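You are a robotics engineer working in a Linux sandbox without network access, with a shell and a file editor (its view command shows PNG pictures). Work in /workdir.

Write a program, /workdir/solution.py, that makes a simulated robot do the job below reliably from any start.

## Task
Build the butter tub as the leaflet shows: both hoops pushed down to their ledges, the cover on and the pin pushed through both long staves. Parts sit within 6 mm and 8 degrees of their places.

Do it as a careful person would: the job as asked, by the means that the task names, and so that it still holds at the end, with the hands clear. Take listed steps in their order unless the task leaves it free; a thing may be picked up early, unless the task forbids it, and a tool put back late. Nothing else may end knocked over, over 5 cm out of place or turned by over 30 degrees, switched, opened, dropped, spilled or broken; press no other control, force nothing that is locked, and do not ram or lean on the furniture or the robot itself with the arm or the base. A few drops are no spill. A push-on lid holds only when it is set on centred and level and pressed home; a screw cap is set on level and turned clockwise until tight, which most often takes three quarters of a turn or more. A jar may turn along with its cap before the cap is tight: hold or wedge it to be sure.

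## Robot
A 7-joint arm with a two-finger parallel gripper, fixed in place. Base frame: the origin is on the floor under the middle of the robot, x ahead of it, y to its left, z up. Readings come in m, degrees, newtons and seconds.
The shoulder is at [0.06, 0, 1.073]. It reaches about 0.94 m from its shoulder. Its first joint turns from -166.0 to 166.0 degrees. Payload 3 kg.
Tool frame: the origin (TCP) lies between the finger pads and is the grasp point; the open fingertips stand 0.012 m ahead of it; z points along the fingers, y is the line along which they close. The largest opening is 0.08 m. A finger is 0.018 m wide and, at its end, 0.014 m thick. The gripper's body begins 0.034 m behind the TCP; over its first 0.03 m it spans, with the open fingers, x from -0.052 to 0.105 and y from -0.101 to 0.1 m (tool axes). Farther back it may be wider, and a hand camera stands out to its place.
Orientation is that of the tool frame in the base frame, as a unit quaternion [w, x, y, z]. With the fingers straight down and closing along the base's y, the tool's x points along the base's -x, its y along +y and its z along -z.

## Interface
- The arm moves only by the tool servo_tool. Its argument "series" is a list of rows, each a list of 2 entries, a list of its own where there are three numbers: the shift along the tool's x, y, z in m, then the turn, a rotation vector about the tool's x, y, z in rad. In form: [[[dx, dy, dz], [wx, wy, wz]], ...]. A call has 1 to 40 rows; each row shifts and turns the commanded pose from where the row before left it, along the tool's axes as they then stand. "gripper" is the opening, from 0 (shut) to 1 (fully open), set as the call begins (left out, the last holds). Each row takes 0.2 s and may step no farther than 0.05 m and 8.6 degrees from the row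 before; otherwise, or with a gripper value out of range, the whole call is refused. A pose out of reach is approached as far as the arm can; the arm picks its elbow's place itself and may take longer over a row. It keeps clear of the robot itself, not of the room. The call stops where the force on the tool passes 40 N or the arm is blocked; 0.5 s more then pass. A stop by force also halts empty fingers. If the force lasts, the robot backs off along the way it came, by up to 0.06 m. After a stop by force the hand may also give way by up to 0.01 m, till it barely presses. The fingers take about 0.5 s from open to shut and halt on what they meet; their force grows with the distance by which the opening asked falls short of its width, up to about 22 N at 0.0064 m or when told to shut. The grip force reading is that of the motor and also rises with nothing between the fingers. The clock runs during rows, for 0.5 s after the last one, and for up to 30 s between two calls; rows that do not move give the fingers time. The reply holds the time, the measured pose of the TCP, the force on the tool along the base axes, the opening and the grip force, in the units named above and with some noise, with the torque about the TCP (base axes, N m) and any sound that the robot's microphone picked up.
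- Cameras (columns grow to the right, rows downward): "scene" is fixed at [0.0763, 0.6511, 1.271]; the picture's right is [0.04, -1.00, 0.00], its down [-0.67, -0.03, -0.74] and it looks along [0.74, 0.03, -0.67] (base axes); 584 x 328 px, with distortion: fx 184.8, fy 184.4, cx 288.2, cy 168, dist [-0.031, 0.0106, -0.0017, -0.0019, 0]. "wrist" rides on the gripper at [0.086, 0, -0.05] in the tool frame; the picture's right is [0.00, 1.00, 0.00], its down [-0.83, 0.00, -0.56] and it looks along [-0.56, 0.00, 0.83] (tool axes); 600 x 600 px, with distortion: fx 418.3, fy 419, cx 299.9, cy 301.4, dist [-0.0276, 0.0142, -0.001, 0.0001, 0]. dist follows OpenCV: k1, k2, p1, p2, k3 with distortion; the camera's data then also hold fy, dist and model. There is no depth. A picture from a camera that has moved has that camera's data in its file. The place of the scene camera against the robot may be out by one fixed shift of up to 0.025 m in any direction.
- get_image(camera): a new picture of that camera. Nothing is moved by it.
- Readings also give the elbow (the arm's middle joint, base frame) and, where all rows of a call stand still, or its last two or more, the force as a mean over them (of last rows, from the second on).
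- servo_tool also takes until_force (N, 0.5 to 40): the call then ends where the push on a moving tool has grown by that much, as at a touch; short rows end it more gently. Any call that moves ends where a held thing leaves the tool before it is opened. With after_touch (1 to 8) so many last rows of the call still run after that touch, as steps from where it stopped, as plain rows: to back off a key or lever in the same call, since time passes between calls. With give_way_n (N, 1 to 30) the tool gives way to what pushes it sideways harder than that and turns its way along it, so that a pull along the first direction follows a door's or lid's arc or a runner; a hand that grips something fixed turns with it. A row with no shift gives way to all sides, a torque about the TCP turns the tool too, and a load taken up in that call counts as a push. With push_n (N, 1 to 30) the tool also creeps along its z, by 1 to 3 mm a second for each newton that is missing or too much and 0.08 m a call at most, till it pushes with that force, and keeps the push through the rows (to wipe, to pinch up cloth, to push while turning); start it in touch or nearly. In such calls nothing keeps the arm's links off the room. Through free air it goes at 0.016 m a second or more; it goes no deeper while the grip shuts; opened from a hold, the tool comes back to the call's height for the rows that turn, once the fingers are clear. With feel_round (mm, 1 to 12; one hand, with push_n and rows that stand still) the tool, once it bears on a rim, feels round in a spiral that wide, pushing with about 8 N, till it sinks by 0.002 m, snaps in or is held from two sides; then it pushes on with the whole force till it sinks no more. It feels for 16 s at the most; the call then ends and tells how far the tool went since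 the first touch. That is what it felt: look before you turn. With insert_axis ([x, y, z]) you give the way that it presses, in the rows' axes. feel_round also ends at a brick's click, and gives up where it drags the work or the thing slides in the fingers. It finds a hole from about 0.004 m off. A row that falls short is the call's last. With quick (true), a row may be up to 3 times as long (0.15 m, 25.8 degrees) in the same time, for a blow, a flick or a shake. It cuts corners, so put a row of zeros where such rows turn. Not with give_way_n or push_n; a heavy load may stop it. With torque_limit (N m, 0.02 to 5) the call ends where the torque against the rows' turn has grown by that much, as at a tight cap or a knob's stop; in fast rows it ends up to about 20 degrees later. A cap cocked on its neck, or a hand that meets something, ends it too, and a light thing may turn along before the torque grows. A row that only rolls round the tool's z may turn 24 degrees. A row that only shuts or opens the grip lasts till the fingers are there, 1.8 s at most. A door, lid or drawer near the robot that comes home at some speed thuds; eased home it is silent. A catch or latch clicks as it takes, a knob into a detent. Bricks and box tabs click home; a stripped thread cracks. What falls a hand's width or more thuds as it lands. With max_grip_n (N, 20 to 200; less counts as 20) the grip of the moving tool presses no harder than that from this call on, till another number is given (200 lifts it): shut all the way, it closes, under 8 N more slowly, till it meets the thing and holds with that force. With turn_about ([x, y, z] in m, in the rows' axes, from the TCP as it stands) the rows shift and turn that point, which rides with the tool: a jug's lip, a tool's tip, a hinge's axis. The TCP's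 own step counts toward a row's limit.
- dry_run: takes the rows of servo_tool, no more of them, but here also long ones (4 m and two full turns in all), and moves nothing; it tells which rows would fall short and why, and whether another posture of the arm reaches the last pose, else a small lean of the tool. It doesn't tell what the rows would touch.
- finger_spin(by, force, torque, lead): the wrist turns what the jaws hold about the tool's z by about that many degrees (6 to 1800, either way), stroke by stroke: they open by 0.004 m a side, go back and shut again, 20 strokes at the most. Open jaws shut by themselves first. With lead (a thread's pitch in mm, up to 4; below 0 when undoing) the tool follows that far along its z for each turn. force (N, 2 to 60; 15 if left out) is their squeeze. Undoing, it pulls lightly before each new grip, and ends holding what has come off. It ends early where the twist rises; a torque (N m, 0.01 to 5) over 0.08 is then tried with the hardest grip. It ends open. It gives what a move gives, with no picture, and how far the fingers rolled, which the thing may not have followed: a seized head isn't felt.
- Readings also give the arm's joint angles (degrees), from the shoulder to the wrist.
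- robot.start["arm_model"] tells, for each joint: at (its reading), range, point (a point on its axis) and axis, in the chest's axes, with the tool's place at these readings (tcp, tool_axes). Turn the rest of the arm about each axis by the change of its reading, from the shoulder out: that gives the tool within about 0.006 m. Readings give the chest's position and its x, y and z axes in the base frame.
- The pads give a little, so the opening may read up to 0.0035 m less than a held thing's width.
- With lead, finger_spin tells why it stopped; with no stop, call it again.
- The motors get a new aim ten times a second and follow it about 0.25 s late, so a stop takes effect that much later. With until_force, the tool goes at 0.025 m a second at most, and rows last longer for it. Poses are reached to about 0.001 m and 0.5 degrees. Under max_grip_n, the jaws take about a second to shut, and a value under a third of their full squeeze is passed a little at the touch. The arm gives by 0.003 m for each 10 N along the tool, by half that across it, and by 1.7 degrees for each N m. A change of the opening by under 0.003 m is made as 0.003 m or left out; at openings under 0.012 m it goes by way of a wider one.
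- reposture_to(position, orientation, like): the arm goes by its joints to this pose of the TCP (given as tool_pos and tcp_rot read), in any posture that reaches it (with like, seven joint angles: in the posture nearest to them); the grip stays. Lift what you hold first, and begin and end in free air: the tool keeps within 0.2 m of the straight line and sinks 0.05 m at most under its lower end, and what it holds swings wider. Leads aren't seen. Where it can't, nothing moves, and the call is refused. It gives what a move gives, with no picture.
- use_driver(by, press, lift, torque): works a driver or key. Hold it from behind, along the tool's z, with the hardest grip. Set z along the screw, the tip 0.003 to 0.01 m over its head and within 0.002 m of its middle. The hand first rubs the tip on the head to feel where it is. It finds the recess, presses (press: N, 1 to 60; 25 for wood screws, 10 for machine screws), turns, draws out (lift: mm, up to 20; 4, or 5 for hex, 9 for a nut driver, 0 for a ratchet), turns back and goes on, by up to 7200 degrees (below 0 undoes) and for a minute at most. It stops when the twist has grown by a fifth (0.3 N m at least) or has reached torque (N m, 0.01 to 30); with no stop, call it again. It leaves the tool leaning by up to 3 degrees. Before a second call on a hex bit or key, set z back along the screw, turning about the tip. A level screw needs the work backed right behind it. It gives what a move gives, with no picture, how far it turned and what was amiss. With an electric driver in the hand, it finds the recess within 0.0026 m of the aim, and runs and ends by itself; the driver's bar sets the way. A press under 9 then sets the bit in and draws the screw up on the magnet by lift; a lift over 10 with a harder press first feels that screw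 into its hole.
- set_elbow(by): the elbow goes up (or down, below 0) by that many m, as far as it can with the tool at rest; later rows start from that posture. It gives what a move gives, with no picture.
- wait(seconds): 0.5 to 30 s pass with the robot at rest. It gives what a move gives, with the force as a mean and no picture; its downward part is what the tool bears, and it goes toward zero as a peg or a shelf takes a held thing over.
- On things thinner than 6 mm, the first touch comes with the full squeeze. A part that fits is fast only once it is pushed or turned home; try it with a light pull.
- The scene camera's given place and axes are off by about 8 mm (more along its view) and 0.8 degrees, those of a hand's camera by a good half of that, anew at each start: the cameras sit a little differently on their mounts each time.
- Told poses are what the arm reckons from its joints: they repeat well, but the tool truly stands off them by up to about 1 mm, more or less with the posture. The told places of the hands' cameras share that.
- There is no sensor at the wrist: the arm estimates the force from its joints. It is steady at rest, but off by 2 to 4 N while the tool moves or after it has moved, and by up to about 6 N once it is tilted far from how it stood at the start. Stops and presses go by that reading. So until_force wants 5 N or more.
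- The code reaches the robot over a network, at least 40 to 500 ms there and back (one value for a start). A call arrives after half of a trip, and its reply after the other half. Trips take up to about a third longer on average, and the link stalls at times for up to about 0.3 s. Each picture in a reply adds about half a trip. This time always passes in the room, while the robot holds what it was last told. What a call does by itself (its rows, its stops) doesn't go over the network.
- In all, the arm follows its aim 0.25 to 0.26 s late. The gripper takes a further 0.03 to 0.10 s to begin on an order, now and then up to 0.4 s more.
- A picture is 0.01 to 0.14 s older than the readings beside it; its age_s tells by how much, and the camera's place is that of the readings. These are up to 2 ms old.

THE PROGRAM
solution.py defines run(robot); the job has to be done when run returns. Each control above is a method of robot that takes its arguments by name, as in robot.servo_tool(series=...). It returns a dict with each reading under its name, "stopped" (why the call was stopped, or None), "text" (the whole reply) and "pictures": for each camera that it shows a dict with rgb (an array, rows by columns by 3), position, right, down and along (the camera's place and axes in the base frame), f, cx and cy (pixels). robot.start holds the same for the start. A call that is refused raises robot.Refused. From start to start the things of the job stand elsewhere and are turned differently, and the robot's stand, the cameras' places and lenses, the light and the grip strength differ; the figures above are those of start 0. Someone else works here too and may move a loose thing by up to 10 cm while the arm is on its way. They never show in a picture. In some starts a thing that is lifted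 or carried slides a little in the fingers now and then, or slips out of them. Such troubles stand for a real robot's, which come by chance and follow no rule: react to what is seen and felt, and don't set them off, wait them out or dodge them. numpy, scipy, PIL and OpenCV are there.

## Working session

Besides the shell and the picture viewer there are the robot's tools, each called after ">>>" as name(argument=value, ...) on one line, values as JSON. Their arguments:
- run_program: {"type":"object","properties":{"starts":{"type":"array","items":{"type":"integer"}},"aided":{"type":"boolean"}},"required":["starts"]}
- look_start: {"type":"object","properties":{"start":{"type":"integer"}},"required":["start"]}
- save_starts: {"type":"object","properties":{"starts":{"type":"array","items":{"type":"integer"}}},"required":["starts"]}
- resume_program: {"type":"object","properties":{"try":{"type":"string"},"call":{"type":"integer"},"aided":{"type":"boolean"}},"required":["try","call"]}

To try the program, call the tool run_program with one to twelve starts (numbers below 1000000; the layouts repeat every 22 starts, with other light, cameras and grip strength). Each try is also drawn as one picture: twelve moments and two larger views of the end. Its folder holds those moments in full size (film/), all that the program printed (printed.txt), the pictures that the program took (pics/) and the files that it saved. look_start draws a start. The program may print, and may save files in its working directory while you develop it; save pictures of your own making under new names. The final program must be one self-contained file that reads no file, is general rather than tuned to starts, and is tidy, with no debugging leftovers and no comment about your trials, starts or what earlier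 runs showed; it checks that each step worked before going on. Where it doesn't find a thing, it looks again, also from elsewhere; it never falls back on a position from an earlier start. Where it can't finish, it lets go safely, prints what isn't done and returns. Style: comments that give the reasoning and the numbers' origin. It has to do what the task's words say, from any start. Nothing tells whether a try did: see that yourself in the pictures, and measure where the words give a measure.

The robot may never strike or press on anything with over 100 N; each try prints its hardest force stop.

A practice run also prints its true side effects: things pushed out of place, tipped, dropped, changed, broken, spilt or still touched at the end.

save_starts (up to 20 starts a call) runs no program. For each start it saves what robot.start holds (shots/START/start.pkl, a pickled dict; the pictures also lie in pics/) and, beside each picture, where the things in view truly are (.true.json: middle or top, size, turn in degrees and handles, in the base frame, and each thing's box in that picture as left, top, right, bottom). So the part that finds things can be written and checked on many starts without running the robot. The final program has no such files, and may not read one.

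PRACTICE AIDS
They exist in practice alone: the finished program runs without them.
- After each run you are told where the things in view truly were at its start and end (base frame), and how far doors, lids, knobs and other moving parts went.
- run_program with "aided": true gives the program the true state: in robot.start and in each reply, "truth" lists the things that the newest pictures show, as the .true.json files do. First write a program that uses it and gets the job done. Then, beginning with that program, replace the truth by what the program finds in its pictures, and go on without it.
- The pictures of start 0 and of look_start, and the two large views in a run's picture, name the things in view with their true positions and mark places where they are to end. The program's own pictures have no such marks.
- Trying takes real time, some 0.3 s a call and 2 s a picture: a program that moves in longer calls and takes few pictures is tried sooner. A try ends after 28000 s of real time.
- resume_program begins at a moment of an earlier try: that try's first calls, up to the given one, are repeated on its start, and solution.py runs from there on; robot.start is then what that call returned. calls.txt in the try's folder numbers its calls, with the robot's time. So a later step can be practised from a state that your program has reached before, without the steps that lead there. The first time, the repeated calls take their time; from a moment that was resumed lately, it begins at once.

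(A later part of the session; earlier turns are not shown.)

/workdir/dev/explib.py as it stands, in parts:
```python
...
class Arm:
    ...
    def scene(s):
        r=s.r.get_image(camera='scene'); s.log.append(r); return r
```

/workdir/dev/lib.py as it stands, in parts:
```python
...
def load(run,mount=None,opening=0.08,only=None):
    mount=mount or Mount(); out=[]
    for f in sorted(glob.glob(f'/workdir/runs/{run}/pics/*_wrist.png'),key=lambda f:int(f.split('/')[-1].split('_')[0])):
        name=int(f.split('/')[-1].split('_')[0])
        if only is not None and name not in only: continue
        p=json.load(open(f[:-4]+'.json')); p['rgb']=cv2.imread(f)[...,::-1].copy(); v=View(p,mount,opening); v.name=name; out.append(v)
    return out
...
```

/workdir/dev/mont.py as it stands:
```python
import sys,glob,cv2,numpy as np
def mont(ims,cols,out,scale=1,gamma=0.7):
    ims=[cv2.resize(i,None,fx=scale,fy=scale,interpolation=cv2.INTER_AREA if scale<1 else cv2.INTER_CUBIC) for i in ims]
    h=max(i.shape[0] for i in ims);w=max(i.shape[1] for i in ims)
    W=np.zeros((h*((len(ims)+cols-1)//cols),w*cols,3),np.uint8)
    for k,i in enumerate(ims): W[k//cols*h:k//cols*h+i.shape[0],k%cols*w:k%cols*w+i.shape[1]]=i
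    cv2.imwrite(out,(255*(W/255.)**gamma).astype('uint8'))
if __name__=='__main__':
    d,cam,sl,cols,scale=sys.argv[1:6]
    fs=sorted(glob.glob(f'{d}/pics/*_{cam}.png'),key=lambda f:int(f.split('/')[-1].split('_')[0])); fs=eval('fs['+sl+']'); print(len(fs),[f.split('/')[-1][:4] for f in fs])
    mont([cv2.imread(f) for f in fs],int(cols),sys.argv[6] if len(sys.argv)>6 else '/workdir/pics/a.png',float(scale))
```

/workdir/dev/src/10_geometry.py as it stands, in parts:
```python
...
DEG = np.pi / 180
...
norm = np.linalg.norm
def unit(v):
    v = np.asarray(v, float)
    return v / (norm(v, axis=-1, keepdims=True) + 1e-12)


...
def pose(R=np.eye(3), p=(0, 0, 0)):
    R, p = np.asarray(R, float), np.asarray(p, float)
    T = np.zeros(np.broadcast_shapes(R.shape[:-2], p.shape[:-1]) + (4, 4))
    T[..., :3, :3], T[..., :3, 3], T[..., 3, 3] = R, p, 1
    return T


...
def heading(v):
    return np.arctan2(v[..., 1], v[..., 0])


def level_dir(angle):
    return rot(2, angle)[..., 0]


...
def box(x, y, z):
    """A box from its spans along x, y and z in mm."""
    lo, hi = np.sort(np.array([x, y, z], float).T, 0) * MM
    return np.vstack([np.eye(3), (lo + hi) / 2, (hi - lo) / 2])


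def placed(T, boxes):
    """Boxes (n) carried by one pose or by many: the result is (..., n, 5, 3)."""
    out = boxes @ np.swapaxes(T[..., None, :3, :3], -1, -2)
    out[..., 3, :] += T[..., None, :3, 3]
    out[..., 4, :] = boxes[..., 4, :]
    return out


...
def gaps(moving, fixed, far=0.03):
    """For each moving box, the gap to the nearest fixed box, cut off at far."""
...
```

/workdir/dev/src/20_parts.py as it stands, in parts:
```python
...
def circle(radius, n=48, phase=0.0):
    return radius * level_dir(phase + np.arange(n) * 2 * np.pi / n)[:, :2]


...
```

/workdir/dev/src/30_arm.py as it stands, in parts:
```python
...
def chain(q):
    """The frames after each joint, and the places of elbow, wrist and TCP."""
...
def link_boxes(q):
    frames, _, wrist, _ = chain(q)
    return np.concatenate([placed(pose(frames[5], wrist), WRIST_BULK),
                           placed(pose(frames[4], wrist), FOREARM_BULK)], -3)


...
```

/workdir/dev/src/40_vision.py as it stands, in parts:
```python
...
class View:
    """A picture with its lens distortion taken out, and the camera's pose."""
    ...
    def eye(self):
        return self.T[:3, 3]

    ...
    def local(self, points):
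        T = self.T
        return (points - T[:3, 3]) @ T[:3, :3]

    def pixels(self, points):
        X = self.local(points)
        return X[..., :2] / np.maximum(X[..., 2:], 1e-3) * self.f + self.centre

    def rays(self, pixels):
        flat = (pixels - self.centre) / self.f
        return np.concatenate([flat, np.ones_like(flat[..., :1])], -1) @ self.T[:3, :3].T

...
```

>>> resume_program(try="029_start1", call=609, aided=true)

```text
start 1: the program ran to its end; ended at 1056 s after 18 calls; force stops 0; side effects: none; picture: runs/032_start1/film.png
truly, at the start (base frame, m): long stave middle [0.029, 0.752, 0.725], turned -12.0 degrees; short stave middle [0.191, 0.496, 0.736], turned -82.0 degrees; short stave middle [-0.018, 0.654, 0.753], turned 100.0 degrees; short stave middle [0.234, 0.662, 0.736], turned -149.0 degrees; short stave middle [0.089, 0.553, 0.775], turned -16.0 degrees; long stave middle [0.183, 0.736, 0.735], turned -95.0 degrees; short stave middle [0.056, 0.596, 0.784], turned 10.0 degrees; short stave middle [0.012, 0.56, 0.794], turned -45.0 degrees; short stave middle [-0.099, 0.669, 0.732], turned 135.0 degrees; short stave middle [0.271, 0.613, 0.792], turned -123.0 degrees; light hoop middle [0.516, 0.314, 0.738], turned -51.0 degrees; dark hoop middle [0.484, 0.103, 0.738], turned -45.0 degrees; tub cover middle [0.612, 0.202, 0.746], turned -45.0 degrees; locking pin middle [0.276, 0.266, 0.737], turned 83.0 degrees; tub bottom middle [0.346, 0.431, 0.744], turned -45.0 degrees; stave board middle [0.311, 0.396, 0.736], turned -45.0 degrees
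truly, at the end (base frame, m): long stave middle [0.149, 0.438, 0.82], turned 135.0 degrees; short stave middle [0.191, 0.471, 0.736], turned 4.0 degrees; short stave middle [-0.021, 0.659, 0.746], turned 31.0 degrees; short stave middle [0.14, 0.444, 0.813], turned -44.0 degrees; short stave middle [0.099, 0.583, 0.737], turned 145.0 degrees; long stave middle [0.306, 0.472, 0.825], turned 136.0 degrees; short stave middle [-0.1, 0.668, 0.733], turned 122.0 degrees; light hoop middle [0.516, 0.313, 0.738], turned -51.0 degrees; dark hoop middle [0.485, 0.102, 0.738], turned -45.0 degrees; tub cover middle [0.612, 0.201, 0.746], turned -45.0 degrees; locking pin middle [0.039, 0.456, 0.738], turned -45.0 degrees
ok [ 80. -10.   0.  95.   0.  95.  40.] -> [81.8, -10.3, -1.6, 95.3, -0.1, 94.7, 40.1] [0.145  0.4823 1.3072]
refused [110. -10.   0.  95.   0.  95.  40.] [-0.1075  0.4602  1.3072] it found no way there; nothing moved
refused [120. -10.   0.  95.   0.  95.  40.] [-0.1849  0.4241  1.3072] it found no way there; nothing moved
refused [130. -10.   0.  95.   0.  95.  40.] [-0.2548  0.3751  1.3072] it found no way there; nothing moved
refused [145. -10.   0.  95.   0.  95.  40.] [-0.3412  0.2809  1.3072] it found no way there; nothing moved
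refused [160. -10.   0.  95.   0.  95.  40.] [-0.4002  0.1675  1.3072] it found no way there; nothing moved
ok [110.  15. -20.  95.   0.  70.  40.] -> [108.2, 14.9, -17.9, 95.0, -0.6, 70.0, 40.5] [0.0501 0.638  1.1056]
ok [120.  15. -20.  95.   0.  70.  40.] -> [116.6, 14.7, -16.1, 95.1, -1.2, 70.0, 40.7] [-0.0606  0.6266  1.1056]
ok [130.  15. -20.  95.   0.  70.  40.] -> [126.1, 14.8, -15.7, 94.8, -1.1, 70.2, 40.7] [-0.1675  0.5962  1.1056]
refused [145.  15. -20.  95.   0.  70.  40.] [-0.3141  0.517   1.1056] it found no way there; nothing moved
ok [ 90. -10.   0.  95.   0.  95.  40.] -> [88.1, -9.9, 1.8, 94.9, 0.2, 94.9, 39.8] [0.06   0.4897 1.3072]
```

```bash
cd /workdir/dev; ls ../runs/032_start1/pics | tail -6; tail -5 ../runs/032_start1/calls.txt; python - <<'E'
from lib import *
fs=sorted(glob.glob('/workdir/runs/032_start1/pics/*_wrist.png'),key=lambda f:int(f.split('/')[-1].split('_')[0]))[-2:]
mont([cv2.imread(f) for f in fs],2,'/workdir/pics/a.png',1,1)
for f in fs: print(json.load(open(f[:-4]+'.json')))
E
```

```text
679_wrist.json
679_wrist.png
682_wrist.json
682_wrist.png
617 1051.2 s servo_tool
618 1051.6 s get_image
619 1053.9 s servo_tool
620 1055.0 s servo_tool
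621 1055.4 s get_image
{'position': [0.2504, 0.5488, 1.1997], 'right': [0.281, -0.8194, 0.4996], 'down': [-0.3316, 0.4056, 0.8518], 'along': [-0.9006, -0.405, -0.1578], 'f': 418.3, 'cx': 299.9, 'cy': 301.4, 'fy': 419.0, 'dist': [-0.0276, 0.0142, -0.001, 0.0001, 0], 'model': 'radial', 'age_s': 0.029}
{'position': [0.2001, 0.4992, 1.2492], 'right': [-0.4256, -0.6968, 0.5775], 'down': [-0.2014, 0.695, 0.6902], 'along': [-0.8823, 0.1775, -0.436], 'f': 418.3, 'cx': 299.9, 'cy': 301.4, 'fy': 419.0, 'dist': [-0.0276, 0.0142, -0.001, 0.0001, 0], 'model': 'radial', 'age_s': 0.04}
```

View /workdir/pics/a.png

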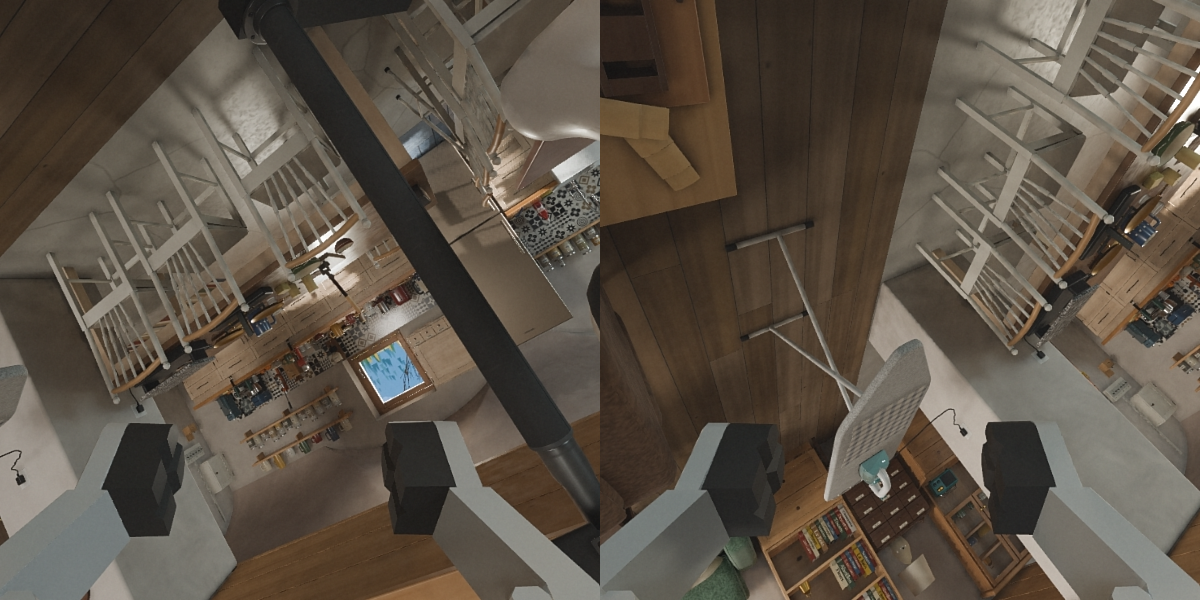

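```bash
cd /workdir/dev; cat > t5.py <<'E'
from lib import *
v=load('032_start1',only=[679])[0]
for u in ((252,20),(400,245),(545,432),(590,530),(385,255),(425,225)):
    r=v.rays(np.array(u,float)); print(u,'az %.1f'%(heading(r)/DEG),'slope %.3f'%(r[2]/norm(r[:2])))
ims=[]
for s in (1,2,6,8,3,17):
    im=cv2.imread(glob.glob(f'/workdir/shots/{s}/pics/*scene.png')[0]); cv2.putText(im,str(s),(5,25),0,0.8,(0,0,255),2); ims.append(cv2.convertScaleAbs(im,alpha=1.8))
mont(ims,3,'/workdir/pics/a.png',1,1)
E
python t5.py
```

```text
(252, 20) az -140.6 slope -0.856
(400, 245) az -140.3 slope -0.149
(545, 432) az -137.9 slope 0.354
(590, 530) az -139.7 slope 0.562
(385, 255) az -142.6 slope -0.148
(425, 225) az -136.2 slope -0.156
```

View /workdir/pics/a.png

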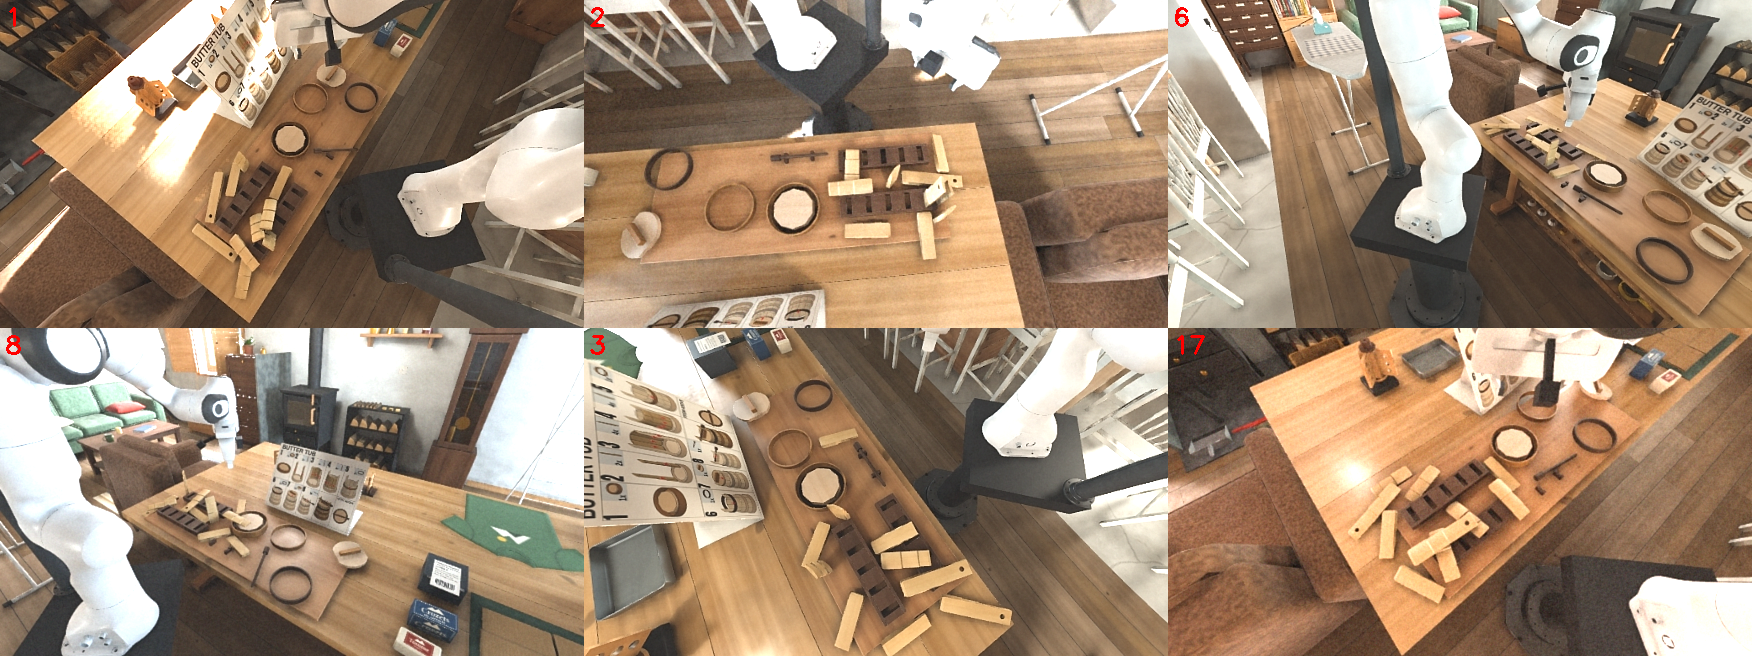

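```bash
cd /workdir/dev; cat > t5.py <<'E'
from lib import *
ims=[]
for s in (1,2,3,6,8):
    d=pickle.load(open(f'/workdir/shots/{s}/start.pkl','rb')); v=View(d['pictures']['scene'])
    im=cv2.convertScaleAbs(v.rgb[...,::-1].copy(),alpha=1.8)
    for z in np.arange(0.74,1.6,0.05):
        P=np.array([-0.164,0.208,z]); 
        if v.local(P)[2]>0.05: cv2.circle(im,tuple(int(x) for x in v.pixels(P)),2,(0,0,255),-1)
    ims.append(im)
mont(ims,3,'/workdir/pics/a.png',1,1)
POLE=np.array([box((-194,-134),(178,238),(700,1800))])
def g(q):
    q=np.array(q)*DEG; frames,elbow,_,_=chain(q)
    out=[]
    for ys in ((-55,111),(-111,55)):
        b=np.concatenate([placed(pose(frames[2],elbow),np.array([box((-138,56),ys,(-120,56))])),placed(pose(frames[3],elbow),np.array([box((-138,56),(-ys[0],-ys[1]),(-56,124))]))])
        out.append((gaps(b,POLE,0.3)*1e3).round())
    return out,(gaps(link_boxes(q),POLE,0.3)*1e3).round()
for q in ([116.7,24,-8.9,112,-37,44.5,99],[114,34.8,-7.1,110.6,-43.4,36,89],[126.1,14.8,-15.7,94.8,-1.1,70,40],[119,32,-18,112,9,32,94],[116.1, 35.0, -9.3, 110.7, -41.7, 35.7, 118.9],[88.1, -9.9, 1.8, 94.9, 0.2, 94.9, 39.8]): print('ok',q,g(q))
for q in ([116,35,-9,111,-42,36,115],[120,35,-13,111,-39,35,110],[131,24,-20,115,-19,36,60],[110,-10,0,95,0,95,40],[145,15,-20,95,0,70,40]): print('no',q,g(q))
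E
python t5.py
```

```text
ok [116.7, 24, -8.9, 112, -37, 44.5, 99] ([array([-16.,  30.]), array([ 37., -26.])], array([173.,  -0.]))
ok [114, 34.8, -7.1, 110.6, -43.4, 36, 89] ([array([-18.,  33.]), array([ 37., -22.])], array([179.,  25.]))
ok [126.1, 14.8, -15.7, 94.8, -1.1, 70, 40] ([array([10., 15.]), array([ 41., -41.])], array([199., -26.]))
ok [119, 32, -18, 112, 9, 32, 94] ([array([-21.,  24.]), array([ 34., -31.])], array([216.,  60.]))
ok [116.1, 35.0, -9.3, 110.7, -41.7, 35.7, 118.9] ([array([-25.,  25.]), array([ 30., -30.])], array([178.,  22.]))
ok [88.1, -9.9, 1.8, 94.9, 0.2, 94.9, 39.8] ([array([ 84., 139.]), array([140.,  83.])], array([136.,  62.]))
no [116, 35, -9, 111, -42, 36, 115] ([array([-25.,  25.]), array([ 30., -30.])], array([177.,  21.]))
no [120, 35, -13, 111, -39, 35, 110] ([array([-38.,  10.]), array([ 17., -46.])], array([175.,  14.]))
no [131, 24, -20, 115, -19, 36, 60] ([array([-32., -17.]), array([  2., -71.])], array([148., -35.]))
no [110, -10, 0, 95, 0, 95, 40] ([array([131.,  89.]), array([131.,  79.])], array([ 75., -29.]))
no [145, 15, -20, 95, 0, 70, 40] ([array([ 33., -62.]), array([ 33., -62.])], array([156., -58.]))
```

View /workdir/pics/a.png

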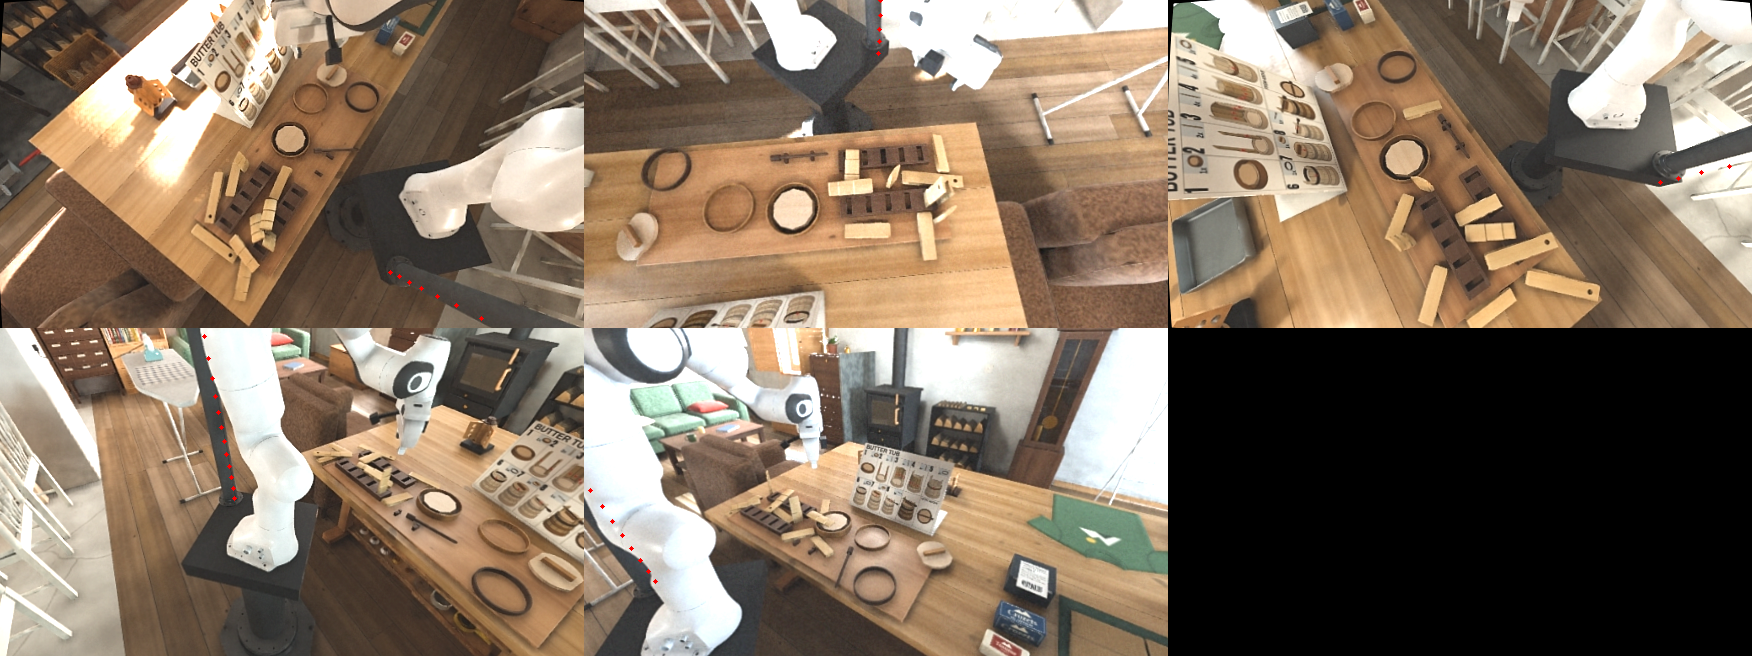

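```bash
cd /workdir/dev; cat > t5.py <<'E'
from lib import *
L=[]
for s,u in ((1,(470,301)),(2,(289,15)),(3,(562,146)),(6,(207,72))):
    d=pickle.load(open(f'/workdir/shots/{s}/start.pkl','rb')); v=View(d['pictures']['scene']); L.append((v.eye[:2],unit(v.rays(np.array(u,float))[:2])))
L.append((np.array([0.2504,0.5488]),level_dir(-139.6*DEG)[:2]))
A=np.array([[-d[1],d[0]] for _,d in L]); b=np.array([a@e for a,(e,_) in zip(A,L)]); P=np.linalg.lstsq(A,b)[0]; print(P,A@P-b)
x,y=P*1e3
POLE=np.array([box((x-28,x+28),(y-28,y+28),(700,1800))])
def g(q):
    q=np.array(q)*DEG; frames,elbow,_,_=chain(q)
    out=[]
    for ys in ((-55,111),(-111,55)):
        b=np.concatenate([placed(pose(frames[2],elbow),np.array([box((-138,56),ys,(-120,56))])),placed(pose(frames[3],elbow),np.array([box((-138,56),(-ys[0],-ys[1]),(-56,124))]))])
        out.append((gaps(b,POLE,0.3)*1e3).round())
    return out,(gaps(link_boxes(q),POLE,0.3)*1e3).round(), (norm((elbow[:2]-P))*1e3).round()
for q in ([116.7,24,-8.9,112,-37,44.5,99],[114,34.8,-7.1,110.6,-43.4,36,89],[126.1,14.8,-15.7,94.8,-1.1,70,40],[119,32,-18,112,9,32,94],[116.1, 35.0, -9.3, 110.7, -41.7, 35.7, 118.9],[88.1, -9.9, 1.8, 94.9, 0.2, 94.9, 39.8]): print('ok',q,g(q))
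for q in ([116,35,-9,111,-42,36,115],[120,35,-13,111,-39,35,110],[131,24,-20,115,-19,36,60],[110,-10,0,95,0,95,40],[145,15,-20,95,0,70,40]): print('no',q,g(q))
E
python t5.py
```

```text
[-0.1731  0.1694] [-0.0044  0.0017 -0.012   0.001   0.0145]
ok [116.7, 24, -8.9, 112, -37, 44.5, 99] ([array([ 2., 53.]), array([58., -3.])], array([213.,  41.]), np.float64(154.0))
ok [114, 34.8, -7.1, 110.6, -43.4, 36, 89] ([array([ 3., 58.]), array([59.,  3.])], array([220.,  67.]), np.float64(154.0))
ok [126.1, 14.8, -15.7, 94.8, -1.1, 70, 40] ([array([-0., 39.]), array([ 52., -17.])], array([240.,  14.]), np.float64(161.0))
ok [119, 32, -18, 112, 9, 32, 94] ([array([-4., 48.]), array([51., -7.])], array([256., 100.]), np.float64(150.0))
ok [116.1, 35.0, -9.3, 110.7, -41.7, 35.7, 118.9] ([array([-4., 51.]), array([51., -5.])], array([219.,  64.]), np.float64(148.0))
ok [88.1, -9.9, 1.8, 94.9, 0.2, 94.9, 39.8] ([array([ 94., 148.]), array([150.,  92.])], array([157.,  73.]), np.float64(272.0))
no [116, 35, -9, 111, -42, 36, 115] ([array([-4., 51.]), array([52., -5.])], array([217.,  63.]), np.float64(148.0))
no [120, 35, -13, 111, -39, 35, 110] ([array([-17.,  37.]), array([ 38., -19.])], array([216.,  56.]), np.float64(137.0))
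no [131, 24, -20, 115, -19, 36, 60] ([array([-37.,   4.]), array([ 18., -51.])], array([189.,   5.]), np.float64(124.0))
no [110, -10, 0, 95, 0, 95, 40] ([array([101., 100.]), array([118.,  48.])], array([116.,  -5.]), np.float64(267.0))
no [145, 15, -20, 95, 0, 70, 40] ([array([  9., -38.]), array([  9., -85.])], array([185., -30.]), np.float64(133.0))
```

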